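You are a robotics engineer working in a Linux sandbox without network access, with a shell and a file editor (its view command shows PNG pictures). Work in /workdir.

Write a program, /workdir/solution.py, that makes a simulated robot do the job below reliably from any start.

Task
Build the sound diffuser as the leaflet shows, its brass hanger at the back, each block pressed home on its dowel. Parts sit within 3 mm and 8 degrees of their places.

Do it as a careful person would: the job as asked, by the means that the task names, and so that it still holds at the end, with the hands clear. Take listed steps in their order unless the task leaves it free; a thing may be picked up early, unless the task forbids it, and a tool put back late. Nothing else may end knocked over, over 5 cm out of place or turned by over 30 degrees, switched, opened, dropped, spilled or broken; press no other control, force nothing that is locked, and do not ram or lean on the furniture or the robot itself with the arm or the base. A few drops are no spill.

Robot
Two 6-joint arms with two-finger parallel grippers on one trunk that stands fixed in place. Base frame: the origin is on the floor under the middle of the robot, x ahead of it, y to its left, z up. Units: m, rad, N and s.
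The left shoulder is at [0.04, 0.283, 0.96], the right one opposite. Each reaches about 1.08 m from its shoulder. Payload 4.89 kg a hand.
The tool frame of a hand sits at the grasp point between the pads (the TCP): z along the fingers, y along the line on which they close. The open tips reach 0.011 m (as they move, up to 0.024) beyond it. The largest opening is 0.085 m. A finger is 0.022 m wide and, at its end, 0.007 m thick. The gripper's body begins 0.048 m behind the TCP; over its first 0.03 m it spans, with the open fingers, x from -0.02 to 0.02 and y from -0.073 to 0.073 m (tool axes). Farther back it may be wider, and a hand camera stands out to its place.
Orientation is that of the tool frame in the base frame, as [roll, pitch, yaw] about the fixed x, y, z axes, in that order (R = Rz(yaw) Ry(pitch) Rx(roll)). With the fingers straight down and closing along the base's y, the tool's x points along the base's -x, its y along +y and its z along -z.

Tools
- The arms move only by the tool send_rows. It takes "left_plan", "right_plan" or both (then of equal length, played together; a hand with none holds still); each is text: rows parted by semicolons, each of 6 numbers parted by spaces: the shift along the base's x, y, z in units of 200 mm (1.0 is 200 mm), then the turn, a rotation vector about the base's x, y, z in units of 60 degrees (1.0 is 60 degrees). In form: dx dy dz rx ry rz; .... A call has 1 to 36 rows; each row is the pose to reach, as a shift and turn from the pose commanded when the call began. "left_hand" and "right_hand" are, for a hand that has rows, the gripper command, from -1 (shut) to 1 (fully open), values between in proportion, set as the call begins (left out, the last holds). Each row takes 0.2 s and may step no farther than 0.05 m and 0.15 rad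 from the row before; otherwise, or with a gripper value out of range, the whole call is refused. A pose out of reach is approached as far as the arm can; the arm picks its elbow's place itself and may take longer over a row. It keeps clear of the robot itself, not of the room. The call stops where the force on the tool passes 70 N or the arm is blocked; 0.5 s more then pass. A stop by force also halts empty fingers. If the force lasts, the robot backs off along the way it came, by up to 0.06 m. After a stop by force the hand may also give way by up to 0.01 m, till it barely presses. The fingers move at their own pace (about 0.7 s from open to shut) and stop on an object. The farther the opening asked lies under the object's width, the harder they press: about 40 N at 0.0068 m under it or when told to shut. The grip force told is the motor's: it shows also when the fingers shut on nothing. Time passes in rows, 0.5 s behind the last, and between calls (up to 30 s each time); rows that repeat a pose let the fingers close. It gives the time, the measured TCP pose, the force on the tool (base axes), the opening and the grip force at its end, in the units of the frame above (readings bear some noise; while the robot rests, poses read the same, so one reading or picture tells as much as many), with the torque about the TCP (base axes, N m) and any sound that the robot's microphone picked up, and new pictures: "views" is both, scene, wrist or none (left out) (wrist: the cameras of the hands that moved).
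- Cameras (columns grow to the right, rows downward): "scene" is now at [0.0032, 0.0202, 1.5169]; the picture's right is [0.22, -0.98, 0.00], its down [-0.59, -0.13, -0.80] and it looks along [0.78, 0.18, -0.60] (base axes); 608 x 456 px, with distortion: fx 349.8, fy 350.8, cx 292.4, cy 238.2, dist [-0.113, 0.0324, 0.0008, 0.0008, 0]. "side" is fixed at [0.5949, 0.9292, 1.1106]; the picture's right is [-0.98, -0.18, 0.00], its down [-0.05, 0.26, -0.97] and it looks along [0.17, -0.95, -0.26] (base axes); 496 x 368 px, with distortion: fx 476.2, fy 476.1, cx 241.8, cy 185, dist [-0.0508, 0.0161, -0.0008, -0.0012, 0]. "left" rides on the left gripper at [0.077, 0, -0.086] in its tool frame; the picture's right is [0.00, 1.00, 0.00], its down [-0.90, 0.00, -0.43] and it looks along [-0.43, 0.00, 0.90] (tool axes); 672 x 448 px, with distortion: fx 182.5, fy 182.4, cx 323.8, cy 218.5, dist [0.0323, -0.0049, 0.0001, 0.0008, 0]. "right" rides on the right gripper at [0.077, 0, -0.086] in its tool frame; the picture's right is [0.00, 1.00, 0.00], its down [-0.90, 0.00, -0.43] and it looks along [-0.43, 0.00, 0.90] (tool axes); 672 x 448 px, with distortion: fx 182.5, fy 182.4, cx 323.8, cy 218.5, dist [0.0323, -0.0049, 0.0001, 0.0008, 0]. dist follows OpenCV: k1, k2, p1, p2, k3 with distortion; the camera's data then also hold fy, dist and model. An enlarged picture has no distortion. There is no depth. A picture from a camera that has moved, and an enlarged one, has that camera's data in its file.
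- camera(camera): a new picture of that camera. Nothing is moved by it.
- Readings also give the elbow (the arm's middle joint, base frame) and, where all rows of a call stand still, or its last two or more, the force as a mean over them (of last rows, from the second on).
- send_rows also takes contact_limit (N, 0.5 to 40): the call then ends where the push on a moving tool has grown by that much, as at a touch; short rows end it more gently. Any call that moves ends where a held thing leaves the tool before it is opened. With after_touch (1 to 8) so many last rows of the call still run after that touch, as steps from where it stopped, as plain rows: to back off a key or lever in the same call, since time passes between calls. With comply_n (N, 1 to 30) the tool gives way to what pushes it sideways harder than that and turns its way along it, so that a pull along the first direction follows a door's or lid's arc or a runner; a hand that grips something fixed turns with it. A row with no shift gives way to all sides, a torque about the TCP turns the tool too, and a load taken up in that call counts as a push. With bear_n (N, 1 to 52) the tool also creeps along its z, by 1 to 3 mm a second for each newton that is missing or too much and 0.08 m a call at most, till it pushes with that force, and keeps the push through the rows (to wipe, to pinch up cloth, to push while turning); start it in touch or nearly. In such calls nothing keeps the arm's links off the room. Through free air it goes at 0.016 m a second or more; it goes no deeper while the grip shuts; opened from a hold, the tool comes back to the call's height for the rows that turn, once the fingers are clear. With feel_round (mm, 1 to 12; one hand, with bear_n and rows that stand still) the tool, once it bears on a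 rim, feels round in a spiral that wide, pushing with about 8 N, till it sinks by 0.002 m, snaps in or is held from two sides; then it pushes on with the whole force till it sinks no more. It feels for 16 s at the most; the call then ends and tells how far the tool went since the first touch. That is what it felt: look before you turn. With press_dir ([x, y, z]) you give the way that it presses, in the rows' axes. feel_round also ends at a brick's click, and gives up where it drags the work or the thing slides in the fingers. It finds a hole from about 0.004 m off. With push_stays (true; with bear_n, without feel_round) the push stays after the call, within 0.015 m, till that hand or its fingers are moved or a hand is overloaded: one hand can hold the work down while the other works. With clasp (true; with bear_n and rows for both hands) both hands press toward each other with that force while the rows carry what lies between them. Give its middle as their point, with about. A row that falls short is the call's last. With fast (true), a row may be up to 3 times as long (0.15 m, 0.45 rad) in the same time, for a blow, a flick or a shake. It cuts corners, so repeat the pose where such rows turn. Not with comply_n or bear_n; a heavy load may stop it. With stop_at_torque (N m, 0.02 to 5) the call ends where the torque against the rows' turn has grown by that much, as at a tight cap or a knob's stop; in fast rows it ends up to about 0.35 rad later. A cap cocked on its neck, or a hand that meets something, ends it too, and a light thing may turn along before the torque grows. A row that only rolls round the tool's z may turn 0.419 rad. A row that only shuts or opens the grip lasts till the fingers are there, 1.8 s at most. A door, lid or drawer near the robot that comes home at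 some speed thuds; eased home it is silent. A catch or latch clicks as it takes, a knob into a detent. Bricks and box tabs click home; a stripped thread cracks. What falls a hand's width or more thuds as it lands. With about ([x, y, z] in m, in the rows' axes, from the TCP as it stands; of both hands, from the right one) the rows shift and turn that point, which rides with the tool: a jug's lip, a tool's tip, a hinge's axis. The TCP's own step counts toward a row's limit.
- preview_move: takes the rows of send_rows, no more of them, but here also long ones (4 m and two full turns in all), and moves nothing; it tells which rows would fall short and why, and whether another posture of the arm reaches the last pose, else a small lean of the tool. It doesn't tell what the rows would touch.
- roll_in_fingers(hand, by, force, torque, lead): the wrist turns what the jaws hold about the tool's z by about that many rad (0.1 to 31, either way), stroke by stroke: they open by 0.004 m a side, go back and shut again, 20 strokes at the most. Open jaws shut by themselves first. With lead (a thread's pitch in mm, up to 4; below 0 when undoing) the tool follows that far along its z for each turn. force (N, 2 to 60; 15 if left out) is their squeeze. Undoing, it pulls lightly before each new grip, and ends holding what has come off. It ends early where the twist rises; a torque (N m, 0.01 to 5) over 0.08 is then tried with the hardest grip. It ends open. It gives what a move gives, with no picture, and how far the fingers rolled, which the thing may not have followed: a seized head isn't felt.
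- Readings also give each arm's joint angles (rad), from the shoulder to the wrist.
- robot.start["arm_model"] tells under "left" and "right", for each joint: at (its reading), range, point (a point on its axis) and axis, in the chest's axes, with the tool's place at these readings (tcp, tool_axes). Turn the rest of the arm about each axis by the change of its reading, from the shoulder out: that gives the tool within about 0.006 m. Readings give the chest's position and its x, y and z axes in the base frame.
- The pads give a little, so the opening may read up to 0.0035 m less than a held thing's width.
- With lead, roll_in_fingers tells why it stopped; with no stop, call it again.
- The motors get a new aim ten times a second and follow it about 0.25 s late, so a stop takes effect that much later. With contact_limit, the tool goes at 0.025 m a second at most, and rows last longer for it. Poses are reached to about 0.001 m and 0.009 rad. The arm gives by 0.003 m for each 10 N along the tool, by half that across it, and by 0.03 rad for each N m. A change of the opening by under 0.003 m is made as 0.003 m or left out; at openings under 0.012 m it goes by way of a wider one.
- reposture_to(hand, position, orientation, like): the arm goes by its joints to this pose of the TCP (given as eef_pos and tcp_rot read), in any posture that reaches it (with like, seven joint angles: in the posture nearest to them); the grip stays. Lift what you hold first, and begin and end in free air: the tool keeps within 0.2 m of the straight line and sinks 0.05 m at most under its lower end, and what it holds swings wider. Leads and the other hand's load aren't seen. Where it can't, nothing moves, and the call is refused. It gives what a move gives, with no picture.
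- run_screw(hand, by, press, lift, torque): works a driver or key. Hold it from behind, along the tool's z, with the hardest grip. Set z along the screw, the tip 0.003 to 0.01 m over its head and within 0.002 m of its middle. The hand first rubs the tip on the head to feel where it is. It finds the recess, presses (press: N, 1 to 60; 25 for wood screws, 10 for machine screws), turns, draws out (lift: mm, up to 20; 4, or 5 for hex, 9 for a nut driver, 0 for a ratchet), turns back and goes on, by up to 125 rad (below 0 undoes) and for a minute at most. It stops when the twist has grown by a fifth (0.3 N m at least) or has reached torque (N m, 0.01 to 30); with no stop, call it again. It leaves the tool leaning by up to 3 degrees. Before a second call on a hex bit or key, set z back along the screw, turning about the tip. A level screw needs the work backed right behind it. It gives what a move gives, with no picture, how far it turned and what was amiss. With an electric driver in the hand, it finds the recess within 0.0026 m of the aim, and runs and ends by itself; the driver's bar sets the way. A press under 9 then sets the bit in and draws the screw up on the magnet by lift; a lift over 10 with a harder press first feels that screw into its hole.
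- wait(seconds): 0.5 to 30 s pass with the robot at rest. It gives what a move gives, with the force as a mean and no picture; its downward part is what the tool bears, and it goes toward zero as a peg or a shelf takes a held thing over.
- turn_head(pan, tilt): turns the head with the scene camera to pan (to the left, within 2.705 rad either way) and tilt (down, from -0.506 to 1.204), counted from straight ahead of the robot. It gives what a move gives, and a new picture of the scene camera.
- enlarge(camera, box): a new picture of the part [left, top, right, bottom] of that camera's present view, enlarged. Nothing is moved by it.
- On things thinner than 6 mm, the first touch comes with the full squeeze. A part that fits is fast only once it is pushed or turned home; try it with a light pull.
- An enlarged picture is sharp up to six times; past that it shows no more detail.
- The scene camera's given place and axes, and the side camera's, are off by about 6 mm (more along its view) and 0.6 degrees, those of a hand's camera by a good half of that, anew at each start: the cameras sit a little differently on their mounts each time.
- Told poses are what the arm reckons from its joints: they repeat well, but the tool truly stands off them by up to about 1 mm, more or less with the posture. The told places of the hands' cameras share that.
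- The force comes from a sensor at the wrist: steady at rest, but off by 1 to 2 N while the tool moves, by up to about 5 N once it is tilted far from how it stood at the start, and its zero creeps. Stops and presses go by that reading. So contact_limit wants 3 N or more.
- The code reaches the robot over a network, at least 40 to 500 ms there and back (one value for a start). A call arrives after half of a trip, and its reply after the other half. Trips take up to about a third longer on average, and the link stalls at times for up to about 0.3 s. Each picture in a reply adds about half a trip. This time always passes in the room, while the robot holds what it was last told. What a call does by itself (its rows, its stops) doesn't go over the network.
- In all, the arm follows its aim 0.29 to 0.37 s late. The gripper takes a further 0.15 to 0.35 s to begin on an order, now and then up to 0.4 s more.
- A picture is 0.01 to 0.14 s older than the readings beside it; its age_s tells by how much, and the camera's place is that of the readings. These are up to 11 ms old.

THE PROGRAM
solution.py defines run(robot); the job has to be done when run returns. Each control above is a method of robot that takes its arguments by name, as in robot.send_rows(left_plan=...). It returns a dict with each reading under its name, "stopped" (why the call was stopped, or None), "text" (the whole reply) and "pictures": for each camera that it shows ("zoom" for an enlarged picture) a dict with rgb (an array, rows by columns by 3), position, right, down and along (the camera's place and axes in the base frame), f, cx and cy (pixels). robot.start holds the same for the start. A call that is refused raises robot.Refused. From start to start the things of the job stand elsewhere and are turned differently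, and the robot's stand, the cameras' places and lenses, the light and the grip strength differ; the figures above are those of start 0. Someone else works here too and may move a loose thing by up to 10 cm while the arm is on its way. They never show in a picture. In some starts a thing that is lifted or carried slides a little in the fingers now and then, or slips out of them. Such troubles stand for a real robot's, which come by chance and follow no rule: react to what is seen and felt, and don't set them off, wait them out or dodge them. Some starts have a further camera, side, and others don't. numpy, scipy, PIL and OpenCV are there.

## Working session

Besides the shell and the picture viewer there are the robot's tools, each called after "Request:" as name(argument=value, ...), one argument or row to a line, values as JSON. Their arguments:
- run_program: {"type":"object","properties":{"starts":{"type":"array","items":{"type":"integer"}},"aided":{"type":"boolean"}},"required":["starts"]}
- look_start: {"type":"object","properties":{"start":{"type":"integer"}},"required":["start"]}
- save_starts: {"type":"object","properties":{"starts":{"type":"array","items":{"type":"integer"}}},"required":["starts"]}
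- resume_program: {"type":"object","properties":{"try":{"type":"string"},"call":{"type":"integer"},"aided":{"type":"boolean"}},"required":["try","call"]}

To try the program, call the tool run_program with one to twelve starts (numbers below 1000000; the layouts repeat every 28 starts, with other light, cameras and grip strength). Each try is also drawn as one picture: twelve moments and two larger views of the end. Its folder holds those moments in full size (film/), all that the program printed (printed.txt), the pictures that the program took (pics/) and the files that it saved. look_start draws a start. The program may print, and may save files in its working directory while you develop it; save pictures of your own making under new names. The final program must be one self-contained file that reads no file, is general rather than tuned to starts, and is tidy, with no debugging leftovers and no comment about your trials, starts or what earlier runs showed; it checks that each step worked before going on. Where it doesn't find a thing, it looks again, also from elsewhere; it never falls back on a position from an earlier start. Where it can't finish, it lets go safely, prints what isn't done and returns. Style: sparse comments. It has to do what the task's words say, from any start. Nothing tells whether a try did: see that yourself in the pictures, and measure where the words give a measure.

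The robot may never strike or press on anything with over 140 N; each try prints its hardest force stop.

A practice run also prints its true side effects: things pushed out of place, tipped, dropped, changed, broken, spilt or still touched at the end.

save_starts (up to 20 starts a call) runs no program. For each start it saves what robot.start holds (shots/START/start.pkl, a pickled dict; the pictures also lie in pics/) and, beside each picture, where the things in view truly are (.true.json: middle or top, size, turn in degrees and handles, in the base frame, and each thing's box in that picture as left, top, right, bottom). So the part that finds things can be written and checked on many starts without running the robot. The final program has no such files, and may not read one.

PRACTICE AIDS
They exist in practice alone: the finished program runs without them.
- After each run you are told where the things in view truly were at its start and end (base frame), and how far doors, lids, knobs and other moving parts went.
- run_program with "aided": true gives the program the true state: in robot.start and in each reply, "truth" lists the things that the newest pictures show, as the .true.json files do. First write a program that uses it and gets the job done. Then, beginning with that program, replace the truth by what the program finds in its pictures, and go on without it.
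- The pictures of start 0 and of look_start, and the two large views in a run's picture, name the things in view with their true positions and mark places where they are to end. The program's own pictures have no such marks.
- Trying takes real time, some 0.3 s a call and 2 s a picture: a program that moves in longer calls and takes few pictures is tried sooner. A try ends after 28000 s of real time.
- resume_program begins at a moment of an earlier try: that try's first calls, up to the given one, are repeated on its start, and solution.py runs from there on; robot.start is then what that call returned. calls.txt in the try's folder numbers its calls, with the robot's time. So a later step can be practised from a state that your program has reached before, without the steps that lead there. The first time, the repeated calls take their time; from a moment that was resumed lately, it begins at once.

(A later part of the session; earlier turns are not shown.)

View /workdir/pics/held.png

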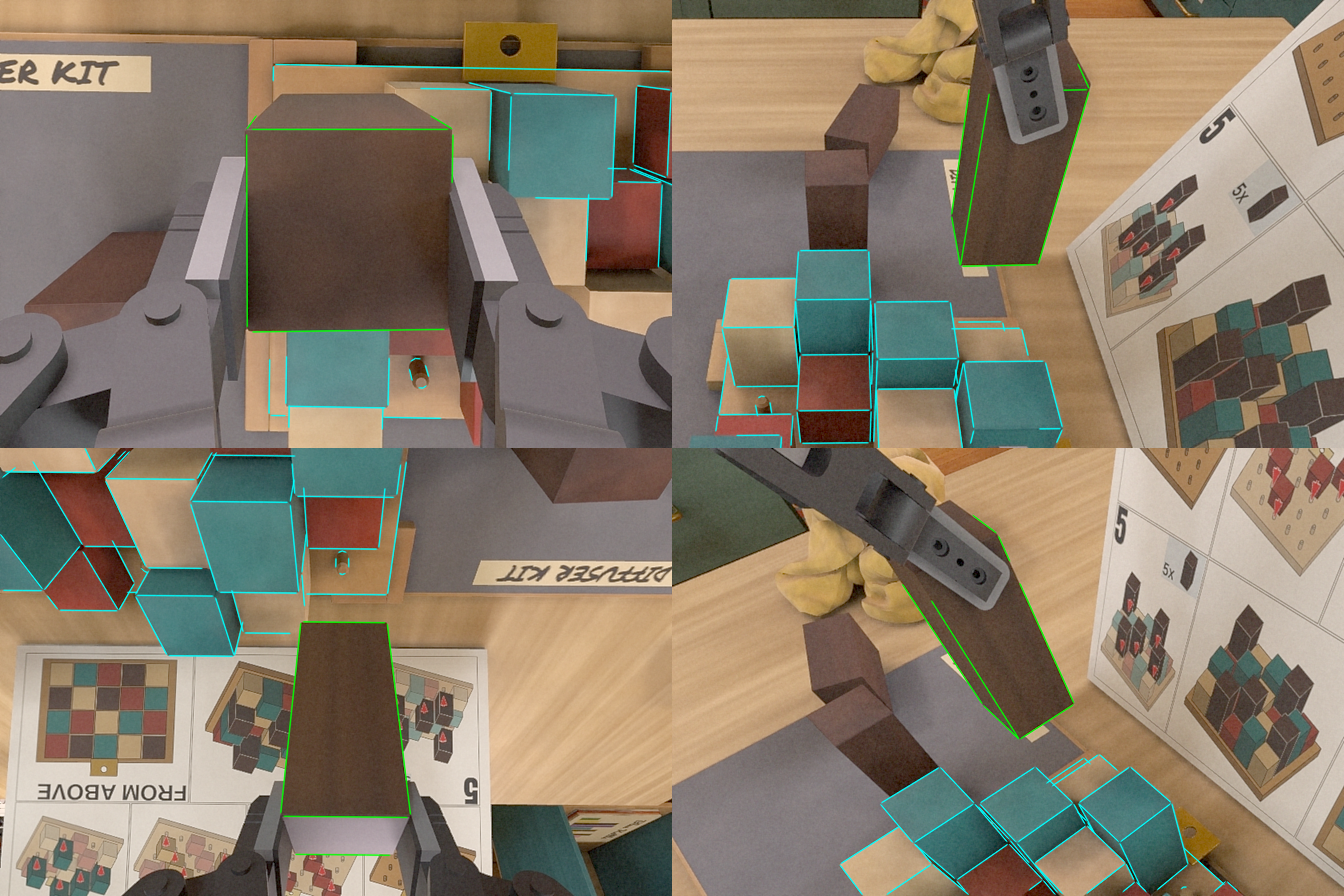

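```bash
cd /workdir && ls parts exp && wc -l parts/*.py
```

```text
exp:
bench.py
cal.pkl
cal.py
det.pkl
det.py
e1.py
e2.py
e3.py
e4.py
e5.py
good_012.py
held.py
ld.py
mock.py
plan.py
plot.py
rp.py
sub.py
t.py
t_kin.py
ut.py
world.pkl

parts:
a_base.py
b_view.py
c_robot.py
d_board.py
e_blocks.py
f_bench.py
g_plan.py
h_build.py
x_exp.py
  139 parts/a_base.py
  175 parts/b_view.py
  261 parts/c_robot.py
  106 parts/d_board.py
  204 parts/e_blocks.py
  100 parts/f_bench.py
  281 parts/g_plan.py
  383 parts/h_build.py
   49 parts/x_exp.py
 1698 total
```

```bash
cd /workdir && cat parts/a_base.py parts/b_view.py parts/c_robot.py
```

```text
"""Builds the sound diffuser: reads the leaflet, finds the blocks, stands them up and presses them on."""
import collections
import copy
import functools
import itertools

import cv2
import numpy as np
from scipy.optimize import least_squares, linear_sum_assignment
from scipy.spatial.transform import Rotation

X, Y, Z = np.eye(3)
HANDS = ("left", "right")


def unit(v):
    v = np.asarray(v, float)
    return v / np.maximum(np.linalg.norm(v, axis=-1, keepdims=True), 1e-12)


def dot(a, b):
    return np.sum(a * b, axis=-1)


def rot(vector):
    return Rotation.from_rotvec(vector).as_matrix()


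def rotvec(matrix):
    return Rotation.from_matrix(matrix).as_rotvec()


def pose(R=np.eye(3), p=(0, 0, 0)):
    T = np.zeros((*np.broadcast_shapes(np.shape(R)[:-2], np.shape(p)[:-1]), 4, 4))
    T[..., :3, :3], T[..., :3, 3], T[..., 3, 3] = R, p, 1
    return T


def inv(T):
    return np.linalg.inv(T)


def apply(T, points):
    return np.asarray(points) @ T[:3, :3].T + T[:3, 3]


def shifted(T, shift):
    T = T.copy()
    T[..., :3, 3] += shift
    return T


def nudged(T, step):
    """T shifted by step[:3] and turned about its own origin by step[3:], both in the outer frame."""
    return pose(rot(step[3:6]) @ T[:3, :3], T[:3, 3] + step[:3])


def between(A, B, s):
    return pose(rot(s * rotvec(B[:3, :3] @ A[:3, :3].T)) @ A[:3, :3], (1 - s) * A[:3, 3] + s * B[:3, 3])


def gap(A, B):
    return np.linalg.norm(A[:3, 3] - B[:3, 3]), np.linalg.norm(rotvec(B[:3, :3] @ A[:3, :3].T))


def angle_about(axis, a, b):
    return np.arctan2(dot(axis, np.cross(a, b)), dot(a, b) - dot(a, axis) * dot(b, axis))


def level(T):
    return pose(rot(angle_about(Z, X, T[:3, 0]) * Z), T[:3, 3])


def tool_down(p, lean=0.0, heading=0.0, roll=0.0):
    """Tool pose whose fingers lean from straight down toward the heading, rolled about their own line."""
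    return pose(rot(heading * Z) @ rot(-lean * Y) @ np.diag([-1.0, 1, -1]) @ rot(roll * Z), p)


class Kinematics:
    """Closed-form kinematics of one arm, in the posture that it starts in."""

    def __init__(self, model, chest):
        keep = [i for i, axis in enumerate(model["axis"]) if np.any(axis)]
        self.at = np.array(model["at"])[keep]
        self.range = np.array(model["range"])[keep]
        self.axis = unit(np.array(model["axis"])[keep] @ chest[:3, :3].T)
        self.point = apply(chest, np.array(model["point"])[keep])
        axes = Rotation.from_matrix(np.array(model["tool_axes"]).T).as_matrix()
        self.tool = chest @ pose(axes, model["tcp"])
        z = self.tool[:3, 2]
        self.hand = (self.tool[:3, 3] - self.point[4]) @ z
        knuckle = self.tool[:3, 3] - self.hand * z
        self.normal = unit(self.axis[1] * np.sign(self.axis[1] @ Y) * [1, 1, 0])
        self.base = np.r_[self.point[0, :2], self.point[1, 2]]
        self.side = (knuckle - self.base) @ self.normal
        self.offset = (knuckle - self.point[4]) @ unit(np.cross(z, self.normal))
        flat = np.array([np.cross(self.normal, Z), Z])
        self.upper = np.linalg.norm(flat @ (self.point[2] - self.point[1]))
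        self.fore = np.linalg.norm(flat @ (self.point[3] - self.point[2]))
        self.fore_side = (self.point[3] - self.base) @ self.normal
        self.sign = np.sign([self.axis[0] @ Z, *(self.axis[1:4] @ self.normal),
                             self.axis[4] @ np.cross(z, self.normal), self.axis[5] @ z])
        self.zero = self._angles(self.tool)[0]

    def _angles(self, T):
        z, knuckle = T[..., :3, 2], T[..., :3, 3] - self.hand * T[..., :3, 2]
        d = knuckle - self.base
        swing = np.arctan2(d[..., 1], d[..., 0]) - np.arcsin(
            np.clip(self.side / np.hypot(d[..., 0], d[..., 1]), -1, 1))
        out = np.stack([np.cos(swing), np.sin(swing), 0 * swing], -1)
        normal = np.cross(Z, out)
        link = unit(np.cross(z, normal))
        wrist = knuckle - self.offset * link
        r, h = dot(wrist - self.base, out), (wrist - self.base)[..., 2]
        span = np.hypot(r, h)
        bend = np.arccos(np.clip((span ** 2 - self.upper ** 2 - self.fore ** 2) / (2 * self.upper * self.fore), -1, 1))
        lift = np.arctan2(r, h) - np.arctan2(self.fore * np.sin(bend), self.upper + self.fore * np.cos(bend))
        pitch = np.arctan2(dot(link, out), link[..., 2]) - lift - bend
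        angles = np.stack([swing, lift, bend, pitch, angle_about(link, normal, z),
                           angle_about(z, link, T[..., :3, 0])], -1)
        elbow = self.base + self.upper * (np.sin(lift)[..., None] * out + np.cos(lift)[..., None] * Z)
        fore_end = wrist + (self.fore_side - self.side) * normal
        return angles, self.upper + self.fore - span, (elbow, fore_end, wrist, knuckle)

    def solve(self, T, reserve=0.012):
        """Joint angles, whether they are reached with some reserve, and the points of the arm's links."""
        angles, spare, links = self._angles(T)
        q = self.at + self.sign * (angles - self.zero)
        middle = self.range.mean(1)
        q = (q - middle + np.pi) % (2 * np.pi) - np.pi + middle
        inside = np.all((q > self.range[:, 0] + 0.08) & (q < self.range[:, 1] - 0.08), axis=-1)
        return q, inside & (spare > reserve) & (np.abs(np.sin(angles[..., 4])) > 0.4), links

    def forward(self, q):
        T = np.tile(np.eye(4), (len(q), 1, 1))
        for axis, point, turn in zip(self.axis, self.point, (q - self.at).T):
            R = rot(turn[:, None] * axis)
            T = T @ pose(R, point - R @ point)
        return T @ self.tool


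CORNERS = np.array(list(itertools.product((-1, 1), repeat=3)), float)


class View:
    """An undistorted picture with its camera's pose."""

    def __init__(self, picture, mount=np.eye(4), hidden=()):
        self.image = np.asarray(picture["rgb"], np.float32)
        axes = np.array([picture["right"], picture["down"], picture["along"]]).T
        self.told = pose(Rotation.from_matrix(axes).as_matrix(), picture["position"])
        self.T = self.told @ mount
        self.f = picture["f"]
        self.centre = np.array([picture["cx"], picture["cy"]])
        self.hidden = list(hidden)

    @property
    def eye(self):
        return self.T[:3, 3]

    def moved(self, motion):
        view = copy.copy(self)
        view.T, view.hidden = motion @ self.T, [(motion @ T, half) for T, half in self.hidden]
        return view

    def project(self, points):
        q = (points - self.eye) @ self.T[:3, :3]
        return self.centre + self.f * q[..., :2] / np.maximum(q[..., 2:], 1e-3)

    def inside(self, uv, margin=2):
        h, w = self.image.shape[:2]
        return np.all((uv > margin) & (uv < [w - 1 - margin, h - 1 - margin]), axis=-1)

    def sample(self, uv, image=None):
        image = self.image if image is None else image
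        flat = np.clip(uv, -9, 9999).reshape(-1, 2).astype(np.float32)
        grid = np.vstack([flat, np.zeros((1024 - len(flat) % 1024, 2), np.float32)]).reshape(-1, 1024, 2)
        out = cv2.remap(image, grid, None, cv2.INTER_LINEAR, borderMode=cv2.BORDER_REPLICATE)
        return out.reshape(-1, *image.shape[2:])[:len(flat)].reshape(*uv.shape[:-1], *image.shape[2:])

    def sees(self, points, boxes=()):
        """Which points lie in the picture with no box (pose, half size) in front of them."""
        seen = self.inside(self.project(points)).ravel()
        rays = (points - self.eye).reshape(-1, 3)
        directions = unit(rays)
        for T, half in [*boxes, *self.hidden]:
            offset = T[:3, 3] - self.eye
            close = seen & (directions @ offset * np.abs(directions @ offset) > offset @ offset - half @ half)
            if close.any():
                start, ray = -offset @ T[:3, :3], rays[close] @ T[:3, :3] + 1e-12
                a, b = (-half - start) / ray, (half - start) / ray
                near, far = np.minimum(a, b).max(-1), np.maximum(a, b).min(-1)
                seen[close] = ~((near < far) & (far > 0) & (near < 0.995))
        return seen.reshape(points.shape[:-1])

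    def tint(self):
        """How much each pixel looks like each kind of block."""
        r, g, b = np.moveaxis(np.log(cv2.GaussianBlur(self.image, (0, 0), 1) + 8), -1, 0)
        red, yellow = r - g, g - b

        def over(value, limit, soft=0.08):
            return np.clip((value - limit) / soft + 0.5, 0, 1)

        return np.stack([over(red, 0.66, 0.15),
                         over(red, 0.07) * over(0.5, red) * over(yellow, 0.14) * over(yellow, red - 0.06),
                         over(-0.25, red, 0.15),
                         over(red, 0.13) * over(0.72, red, 0.15) * over(red, yellow - 0.02) * over(4.9, g, 0.3)], -1)

    def strokes(self):
        """Straight edges beside a block's colour: the rays to their ends, and the colours."""
        detector = cv2.createLineSegmentDetector(cv2.LSD_REFINE_STD, 0.8, 0.7, 1.2)
        found = [detector.detect(np.uint8(np.clip(np.log(self.image[..., c] / 25 + 1) * 105, 0, 255)))[0] for c in (0, 2)]
        ends = np.concatenate([f for f in found if f is not None] + [np.zeros((0, 1, 4))]).reshape(-1, 2, 2)
        ends = ends[np.linalg.norm(ends[:, 1] - ends[:, 0], axis=1) > 14]
        twin = np.linalg.norm(ends.mean(1)[:, None] - ends.mean(1), axis=-1) < 2
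        ends = ends[~np.tril(twin, -1).any(1)]
        normal = unit(ends[:, 1] - ends[:, 0]) @ [[0, 3], [-3, 0]]
        along = np.einsum("sk,nkd->nsd", [[0.75, 0.25], [0.5, 0.5], [0.25, 0.75]], ends)
        tints = np.maximum(*(self.sample(along + side * normal[:, None], self.tint).mean(1) for side in (1, -1))) > 0.5
        rays = np.concatenate([(ends - self.centre) / self.f, np.ones((len(ends), 2, 1))], -1)
        return rays[tints.any(1)], tints[tints.any(1)]

    def grain(self):
        """The colour structure tensor: its trace and its two oriented parts."""
        down, right = np.gradient(cv2.GaussianBlur(np.log(self.image + 25), (0, 0), 0.7), axis=(0, 1))
        xx, yy, xy = dot(right, right), dot(down, down), dot(right, down)
        return cv2.GaussianBlur(np.stack([xx + yy, xx - yy, 2 * xy], -1), (0, 0), 0.8)

    def edginess(self, points, directions):
        """How well the picture shows an edge of that direction at each point, from -1 to 1."""
        uv = self.project(points)
        along = unit(self.project(points + 0.001 * directions) - uv)
        grain = self.sample(uv, self.grain)
        u, v = along[..., 0], along[..., 1]
        return (grain[..., 1] * (v * v - u * u) - grain[..., 2] * 2 * u * v) / (grain[..., 0] + 0.0005)

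    def profiles(self, segments, offsets):
        """Colour steps across each segment at the given pixel offsets, and the segments' normals."""
        a, b = self.project(segments[:, 0]), self.project(segments[:, 1])
        normal = unit(b - a) @ [[0, 1], [-1, 0]]
        along = a[:, None] + np.linspace(0.08, 0.92, 7)[:, None] * (b - a)[:, None]
        points = along[:, :, None] + offsets[:, None, :, None] * normal[:, None, None]
        colour = self.sample(points).mean(1)
        step = np.linalg.norm(colour[:, 2:] - colour[:, :-2], axis=-1)
        return step, colour[:, 1:-1].mean(-1), (a + b) / 2, normal

    def find_edges(self, segments, reach):
        """For each segment the likeliest picture edge within reach (m): point, normal and contrast."""
        scale = self.f / ((segments.mean(1) - self.eye) @ self.T[:3, 2])
        grid = np.arange(-9, 10)
        spacing = np.maximum(reach * scale / 7, 0.6)
        step, light, middle, normal = self.profiles(segments, spacing[:, None] * grid)
        peak = (step[:, 1:-1] >= step[:, :-2]) & (step[:, 1:-1] >= step[:, 2:])
        contrast = step[:, 1:-1] / (light[:, 1:-1] + 30)
        k = np.argmax(peak * np.sqrt(contrast) * np.exp(-0.5 * (grid[2:-2] / 5.0) ** 2), axis=1)
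        rows = np.arange(len(k))
        lo, top, hi = step[rows, k], step[rows, k + 1], step[rows, k + 2]
        offset = (grid[2:-2][k] + np.clip(0.5 * (hi - lo) / (2 * top - lo - hi + 1e-6), -0.5, 0.5)) * spacing
        return middle + offset[:, None] * normal, normal, contrast[rows, k] * peak[rows, k], scale


def box_segments(half, length=0.01):
    """Short pieces of a box's edges, with the normals of the two faces that meet at each."""
    segments, normals = [], []
    for axis in range(3):
        u, v = np.eye(3)[[(axis + 1) % 3, (axis + 2) % 3]]
        cuts = np.linspace(-half[axis] + 0.001, half[axis] - 0.001, max(2, round(2 * half[axis] / length)) + 1)
        for su, sv in itertools.product((-1, 1), repeat=2):
            points = (su * u + sv * v) * half + cuts[:, None] * np.eye(3)[axis]
            segments.append(np.stack([points[:-1], points[1:]], 1))
            normals.append(np.tile([su * u, sv * v], (len(cuts) - 1, 1, 1)))
    return np.concatenate(segments), np.concatenate(normals)


def facing(segments, normals, eye):
    """How squarely each of a segment's two faces is turned to the eye."""
    return dot(normals, unit(eye - segments.mean(1))[:, None])


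def fit_edges(sights, place, start, prior, reaches):
    """Finds the parameters that lay model segments on picture edges.

    sights(x) lists (view, model segments) that are visible, place(x, view, points) gives their pixels,
    and prior holds each parameter's spread. Returns the parameters, their covariance and the share of
    the segments that lie on an edge.
    """
    x, covariance, share = np.array(start, float), np.diag(np.square(prior)), 0.0
    for reach in reaches:
        found = []
        for view, local, world in sights(x):
            if len(local):
                found.append((view, local.mean(1), *view.find_edges(world, reach)))
        if not found:
            break

        def misses(x):
            return np.concatenate([dot(place(x, v, p) - at, n) / s for v, p, at, n, _, s in found])

        contrast, scale = (np.concatenate([f[i] for f in found]) for i in (4, 5))
        noise = np.hypot(0.25 / scale, 0.00008)
        trust = np.clip(contrast / 0.08, 0, 1) ** 2 / noise ** 2
        width = np.maximum(0.3 * reach, 2 * noise)
        miss = misses(x)
        J = np.stack([(misses(x + 1e-5 * e) - miss) / 1e-5 for e in np.eye(len(x))], 1)
        for _ in range(4):
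            weight = trust / (1 + (miss / width) ** 2) ** 2
            covariance = np.linalg.inv(J.T @ (J * weight[:, None]) + np.diag(np.power(prior, -2.0)))
            step = -covariance @ (J.T @ (weight * miss) + (x - start) / np.square(prior))
            x, miss = x + step, miss + J @ step
        share = np.mean(np.clip(contrast / 0.05, 0, 1) * (np.abs(miss) < np.maximum(3 * noise, 0.0005)))
    return x, covariance, share


CAMERA = pose(rot([-0.3487, -0.3487, 1.5427]), [0.077, 0, -0.086])
OPEN, ROOM, SLIDE = 0.048, 0.015, 0.008
GIVE = 0.0009  # m that the arm yields for each newton, at most


class Trouble(Exception):
    """A step didn't go as planned."""


def box(low, high, T=np.eye(4)):
    low, high = np.array(low, float), np.array(high, float)
    return T @ pose(p=(low + high) / 2), np.abs(high - low) / 2


def fingertip(opening):
    """How far the finger tips stand beyond the TCP at this opening."""
    return np.sqrt(0.0575 ** 2 - (opening / 2 - 0.0057) ** 2) - 0.033


def tip_corners(tools, opening):
    corners = [[-0.011, 0, fingertip(opening)], [0.011, 0, fingertip(opening)]]
    return tools[..., None, :3, 3] + corners @ np.swapaxes(tools[..., :3, :3], -1, -2)


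def raised(tools, height):
    """Tool poses lifted in the plane of the pads."""
    return shifted(tools, height * unit(Z - tools[..., 2:3, 1] * tools[..., :3, 1]))


def gripper_boxes(opening):
    """The hand in its tool frame: two pads first, then the rest of the fingers, the body and the camera."""
    w, tip = opening / 2, fingertip(opening)
    fingers = [([-0.011, w, tip - 0.038], [0.011, w + 0.007, tip]),
               ([-0.008, w + 0.006, tip - 0.045], [0.008, w + 0.014, tip - 0.006]),
               ([-0.0195, w, tip - 0.06], [0.0195, w + 0.011, tip - 0.037]),
               ([-0.015, w, tip - 0.075], [0.015, w + 0.033, tip - 0.042])]
    boxes = [box(np.multiply(a, [1, s, 1]), np.multiply(b, [1, s, 1])) for a, b in fingers for s in (1, -1)]
    return boxes + [box([-0.02, -0.073, -0.1], [0.02, 0.073, -0.048]),
                    box([-0.038, -0.038, -0.29], [0.038, 0.038, -0.098]),
                    box([-0.055, -0.02, -0.12], [-0.03, 0.02, -0.08]),
                    box([-0.016, -0.016, -0.028], [0.016, 0.016, 0.001], CAMERA)]


def link_box(a, b, radius):
    along = unit(b - a)
    across = unit(np.cross(along, [0.02, 0.03, 1]))
    half = np.linalg.norm(b - a, axis=-1)[..., None] / 2 * X + radius
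    return pose(np.stack([along, across, np.cross(along, across)], -1), (a + b) / 2), half


def clearance(boxes, obstacles, cap=0.03):
    """The least gap (up to cap) of each box, given as arrays of poses and half sizes, to the obstacles."""
    A, half = boxes[0].reshape(-1, 4, 4), np.broadcast_to(boxes[1], (*boxes[0].shape[:-2], 3)).reshape(-1, 3)
    gaps = np.full(len(A), cap)
    if len(obstacles) and len(A):
        B, other = (np.array(part) for part in zip(*obstacles))
        bounds = [dot(np.abs(T[:, :3, :3]), h[:, None]) for T, h in ((A, half), (B, other))]
        near = np.abs(A[:, None, :3, 3] - B[:, :3, 3]) < bounds[0][:, None] + bounds[1] + cap
        i, j = np.nonzero(near.all(-1))
        a, b = A[i, :3, :3].transpose(0, 2, 1), B[j, :3, :3].transpose(0, 2, 1)
        axes = np.concatenate([a, b, unit(np.cross(a[:, :, None], b[:, None]).reshape(-1, 9, 3) + 1e-9)], 1)
        apart = (np.abs(dot(axes, (A[i, :3, 3] - B[j, :3, 3])[:, None]))
                 - dot(np.abs(axes @ A[i, :3, :3]), half[i, None]) - dot(np.abs(axes @ B[j, :3, :3]), other[j, None]))
        np.minimum.at(gaps, i, apart.max(1))
    return gaps.reshape(boxes[0].shape[:-2])


class Hand:
    def __init__(self, name, start):
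        self.name = name
        self.side = 1 if name == "left" else -1
        self.kin = Kinematics(start["arm_model"][name], pose(np.array(start["chest axes"]).T, start["chest position"]))
        self.park = tool_down([0.76, 0.45 * self.side, 1.05])
        self.held, self.grasp = None, None
        self.read(start)
        self.aim = self.now

    def read(self, reply):
        turn = Rotation.from_euler("xyz", reply[self.name + "_tcp_rot"]).as_matrix()
        self.now = pose(turn, reply[self.name + "_eef_pos"])
        self.opening = reply[self.name + "_opening"]
        self.force = np.array(reply[self.name + "_force"])

    def shape(self, poses, opening=None):
        """Boxes of the hand at these poses and of its wrist and forearm."""
        local, half = (np.array(part) for part in zip(*gripper_boxes(self.opening if opening is None else opening)))
        elbow, fore_end, wrist, knuckle = self.kin.solve(poses)[2]
        links = [link_box(wrist, knuckle, 0.046), link_box(fore_end, wrist, 0.048), link_box(elbow, fore_end, 0.042)]
        return (np.concatenate([poses[:, None] @ local, np.stack([T for T, _ in links], 1)], 1),
                np.concatenate([np.tile(half, (len(poses), 1, 1)), np.stack([h for _, h in links], 1)], 1))

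    def boxes(self, at=None, margin=0.0):
        T, half = self.shape((self.now if at is None else at)[None])
        return list(zip(T[0], half[0] + margin))

    def leeway(self, poses, obstacles):
        """The gap that the arm and what it holds keep from the obstacles at each pose."""
        gaps = clearance(self.shape(poses), obstacles, 0.02).min(1)
        for sag in (0, SLIDE) if self.held else ():
            gaps = np.minimum(gaps, clearance((shifted(poses @ inv(self.grasp), -sag * Z), self.held.half), obstacles))
        return gaps

    def swing(self, start, goal, rise=0.0):
        """Poses from start to goal with the joints turning evenly, arched up by about rise."""
        a, b = self.kin.solve(np.array([start, goal]))[0]
        s = np.linspace(0, 1, 8 + int(np.abs(b - a).max() / 0.03 + gap(start, goal)[0] / 0.01 + rise / 0.005))[:, None]
        arch = np.sqrt(np.clip(np.sin(np.pi * s), 0, 1)) * rise / 0.8 * self.kin.sign * [0, -1, 0, 1, 0, 0]
        return self.kin.forward(a + s * (b - a) + arch)

    def route(self, goal, obstacles, cruise):
        """Rows that go up, across and down to the goal with enough room; an empty hand keeps above cruise."""
        if np.all(np.less(gap(self.aim, goal), (0.001, 0.01))):
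            return [goal]
        columns = []
        for end in (self.aim, goal):
            column = np.array([raised(end, height) for height in np.arange(0, 0.2, 0.01)])
            column = column[:1 + np.argmin(np.r_[self.kin.solve(column[1:])[1], False])]
            T, half = self.shape(column)
            low = (T[..., 2, 3] - dot(np.abs(T[..., 2, :3]), half)).min(1) < cruise
            column = column[0 if self.held else low[:-1].sum():]
            columns.append(column[np.minimum(self.leeway(column, obstacles), ROOM).argmax():])
        best = (-np.inf, None)
        for lift, rise in ((0, 0), (0.03, 0), (0.03, 0.03), (0.06, 0.03), (0.06, 0.07), (0.1, 0.07), (0.13, 0.15)):
            level = min(column[0, 2, 3] for column in columns) + lift
            tops = [column[min(np.searchsorted(column[:, 2, 3], level), len(column) - 1)] for column in columns]
            path = self.swing(*tops, rise)
            gaps = self.leeway(path, obstacles)
            if gaps.min() > best[0]:
                best = (gaps.min(), [tops[0], *path[1:-1], tops[1]])
            if gaps.min() > min(ROOM, gaps[0], gaps[-1]) - 0.003:
                break
        path = best[1]
        up = thin_out(self.aim, path[:1], 0.032) + path[:1] if gap(self.aim, path[0])[0] > 0.001 else []
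        down = path[-1:] + thin_out(path[-1], [goal], 0.032) if gap(goal, path[-1])[0] > 0.001 else []
        return up + thin_out(path[0], path[1:]) + down


def thin_out(start, path, stride=0.047):
    """The fewest of a dense path's poses that keep every row within its limits."""
    rows, last = [start], start
    for T in path:
        distance, angle = gap(rows[-1], T)
        if (distance > stride or angle > 0.142) and last is not rows[-1]:
            rows.append(last)
            distance, angle = gap(last, T)
        if distance > stride or angle > 0.142:
            count, first = 1 + int(max(distance / stride, angle / 0.142)), rows[-1]
            rows += [between(first, T, (i + 1) / count) for i in range(count - 1)]
        last = T
    return rows[1:] + [last]


class Body:
    """The robot's two hands and its cameras."""

    def __init__(self, robot):
        self.robot = robot
        self.hands = [Hand(name, robot.start) for name in HANDS]
        self.raw = dict(robot.start["pictures"])
        self.mounts = {camera: np.eye(4) for camera in (None, *self.hands)}
        self.heard = ""

    def other(self, hand):
        return self.hands[hand is self.hands[0]]

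    def send(self, plans, grips=None, **options):
        """Plays rows of poses for each hand in plans; returns why it stopped early, or None."""
        count = max(len(rows) for rows in plans.values())
        orders = {hand.name + "_hand": float(np.clip(width / 0.0425 - 1, -1, 1)) for hand, width in (grips or {}).items()}
        for first in range(0, count, 36):
            for hand, rows in plans.items():
                part = np.array((rows + rows[-1:] * count)[first:min(first + 36, count)])
                shift = (part[:, :3, 3] - hand.aim[:3, 3]) / 0.2
                turn = rotvec(part[:, :3, :3] @ hand.aim[:3, :3].T) / (np.pi / 3)
                orders[hand.name + "_plan"] = ";".join(" ".join(f"{v:.5f}" for v in row) for row in np.hstack([shift, turn]))
                hand.aim = part[-1]
            reply = self.robot.send_rows(**orders, **options)
            self.heard += str(reply.get("heard", ""))
            for hand in self.hands:
                hand.read(reply)
            if reply["stopped"]:
                for hand in plans:
                    hand.aim = hand.now
                return reply["stopped"]
        return None

    def together(self, plans):
        """The plans, one of them delayed if need be so that the arms keep apart; None if no delay will do."""
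        left, right = (hand.shape(np.array([hand.aim, *plans[hand]])) for hand in self.hands)
        counts = np.array([len(plans[hand]) for hand in self.hands])

        @functools.cache
        def apart(i, j):
            return clearance((left[0][i], left[1][i]), list(zip(right[0][j], right[1][j]))).min()

        need = min(0.025, apart(0, 0) - 0.003)
        for delays in ((0, 0), (0, 5), (5, 0), (0, counts[0]), (counts[1], 0)):
            if all(apart(*np.clip(step - np.array(delays), 0, counts)) > need for step in range(max(counts + delays) + 1)):
                return {hand: [hand.aim] * delay + plans[hand] for hand, delay in zip(self.hands, delays)}
        return None

    def travel(self, hand, goal, obstacles, cruise, aside=None):
        """Takes a hand to the goal through free air, and the other one to aside or else out of its way."""
        other = self.other(hand)
        rows = hand.route(goal, obstacles, cruise)
        for place in (other.aim if aside is None else aside, other.park):
            plans = self.together({hand: rows, other: other.route(place, obstacles, cruise)})
            if plans:
                break
        else:
            raise Trouble("the arms are in each other's way")
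        stopped = self.send(plans)
        if stopped:
            raise Trouble(f"a move was stopped ({stopped})")
        for each in self.hands:
            astray = np.any(np.greater(gap(each.aim, each.now), (0.0013, 0.013)))
            each.aim = between(each.aim, each.now, 1 if astray else 0.15)

    def move(self, hand, *goals, **options):
        """A straight move through the goals."""
        rows = [hand.aim]
        for goal in goals:
            rows += thin_out(rows[-1], [goal], 0.02)
        return self.send({hand: rows[1:]}, **options)

    def push(self, hand, force):
        """Presses straight down with about that force and eases off again."""
        rows = [shifted(hand.aim, -depth * Z) for depth in np.linspace(0, force * GIVE, 10)[1:]]
        if not self.send({hand: rows}, contact_limit=force):
            self.move(hand, hand.now)

    def grip(self, hand, width):
        self.send({hand: [hand.aim]}, {hand: width})

    def turn_head(self, target):
        offset = target - self.raw["scene"]["position"]
        reply = self.robot.turn_head(pan=float(np.arctan2(offset[1], offset[0])),
                                     tilt=float(np.arctan2(-offset[2], np.hypot(*offset[:2]))))
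        self.raw["scene"] = reply["pictures"]["scene"]

    def look(self, hand, points=None, frame=None):
        """An enlarged picture by a hand's camera (the head's with no hand) of these points or of a frame."""
        name = hand.name if hand else "scene"
        raw = self.raw[name]
        size = np.array(raw["rgb"].shape[1::-1], float)
        if frame is None:
            q = apply(inv(hand.now @ CAMERA if hand else View(raw).T), points)
            q = np.clip(q[:, :2] / np.maximum(q[:, 2:], 0.02), -1.9, 1.9)
            square = dot(q, q)[:, None]
            uv = [raw["cx"], raw["cy"]] + raw["f"] * q * (1 + raw["dist"][0] * square + raw["dist"][1] * square ** 2)
            low, high = np.clip(uv.min(0), 0, size), np.clip(uv.max(0), 0, size)
            half = size / 2 * np.clip(((high - low + 8) / size).max(), 1 / 6, 1)
            middle = np.clip((low + high) / 2, half, size - half)
            frame = [*(middle - half), *(middle + half)]
        picture = self.robot.enlarge(camera=name, box=[int(round(v)) for v in frame])["pictures"]["zoom"]
        hidden = [part for each in self.hands for part in each.boxes(margin=0.0015)[:9 if each is hand else None]]
        view = View(picture, self.mounts[hand], hidden)
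        view.hand = hand
        return view
```

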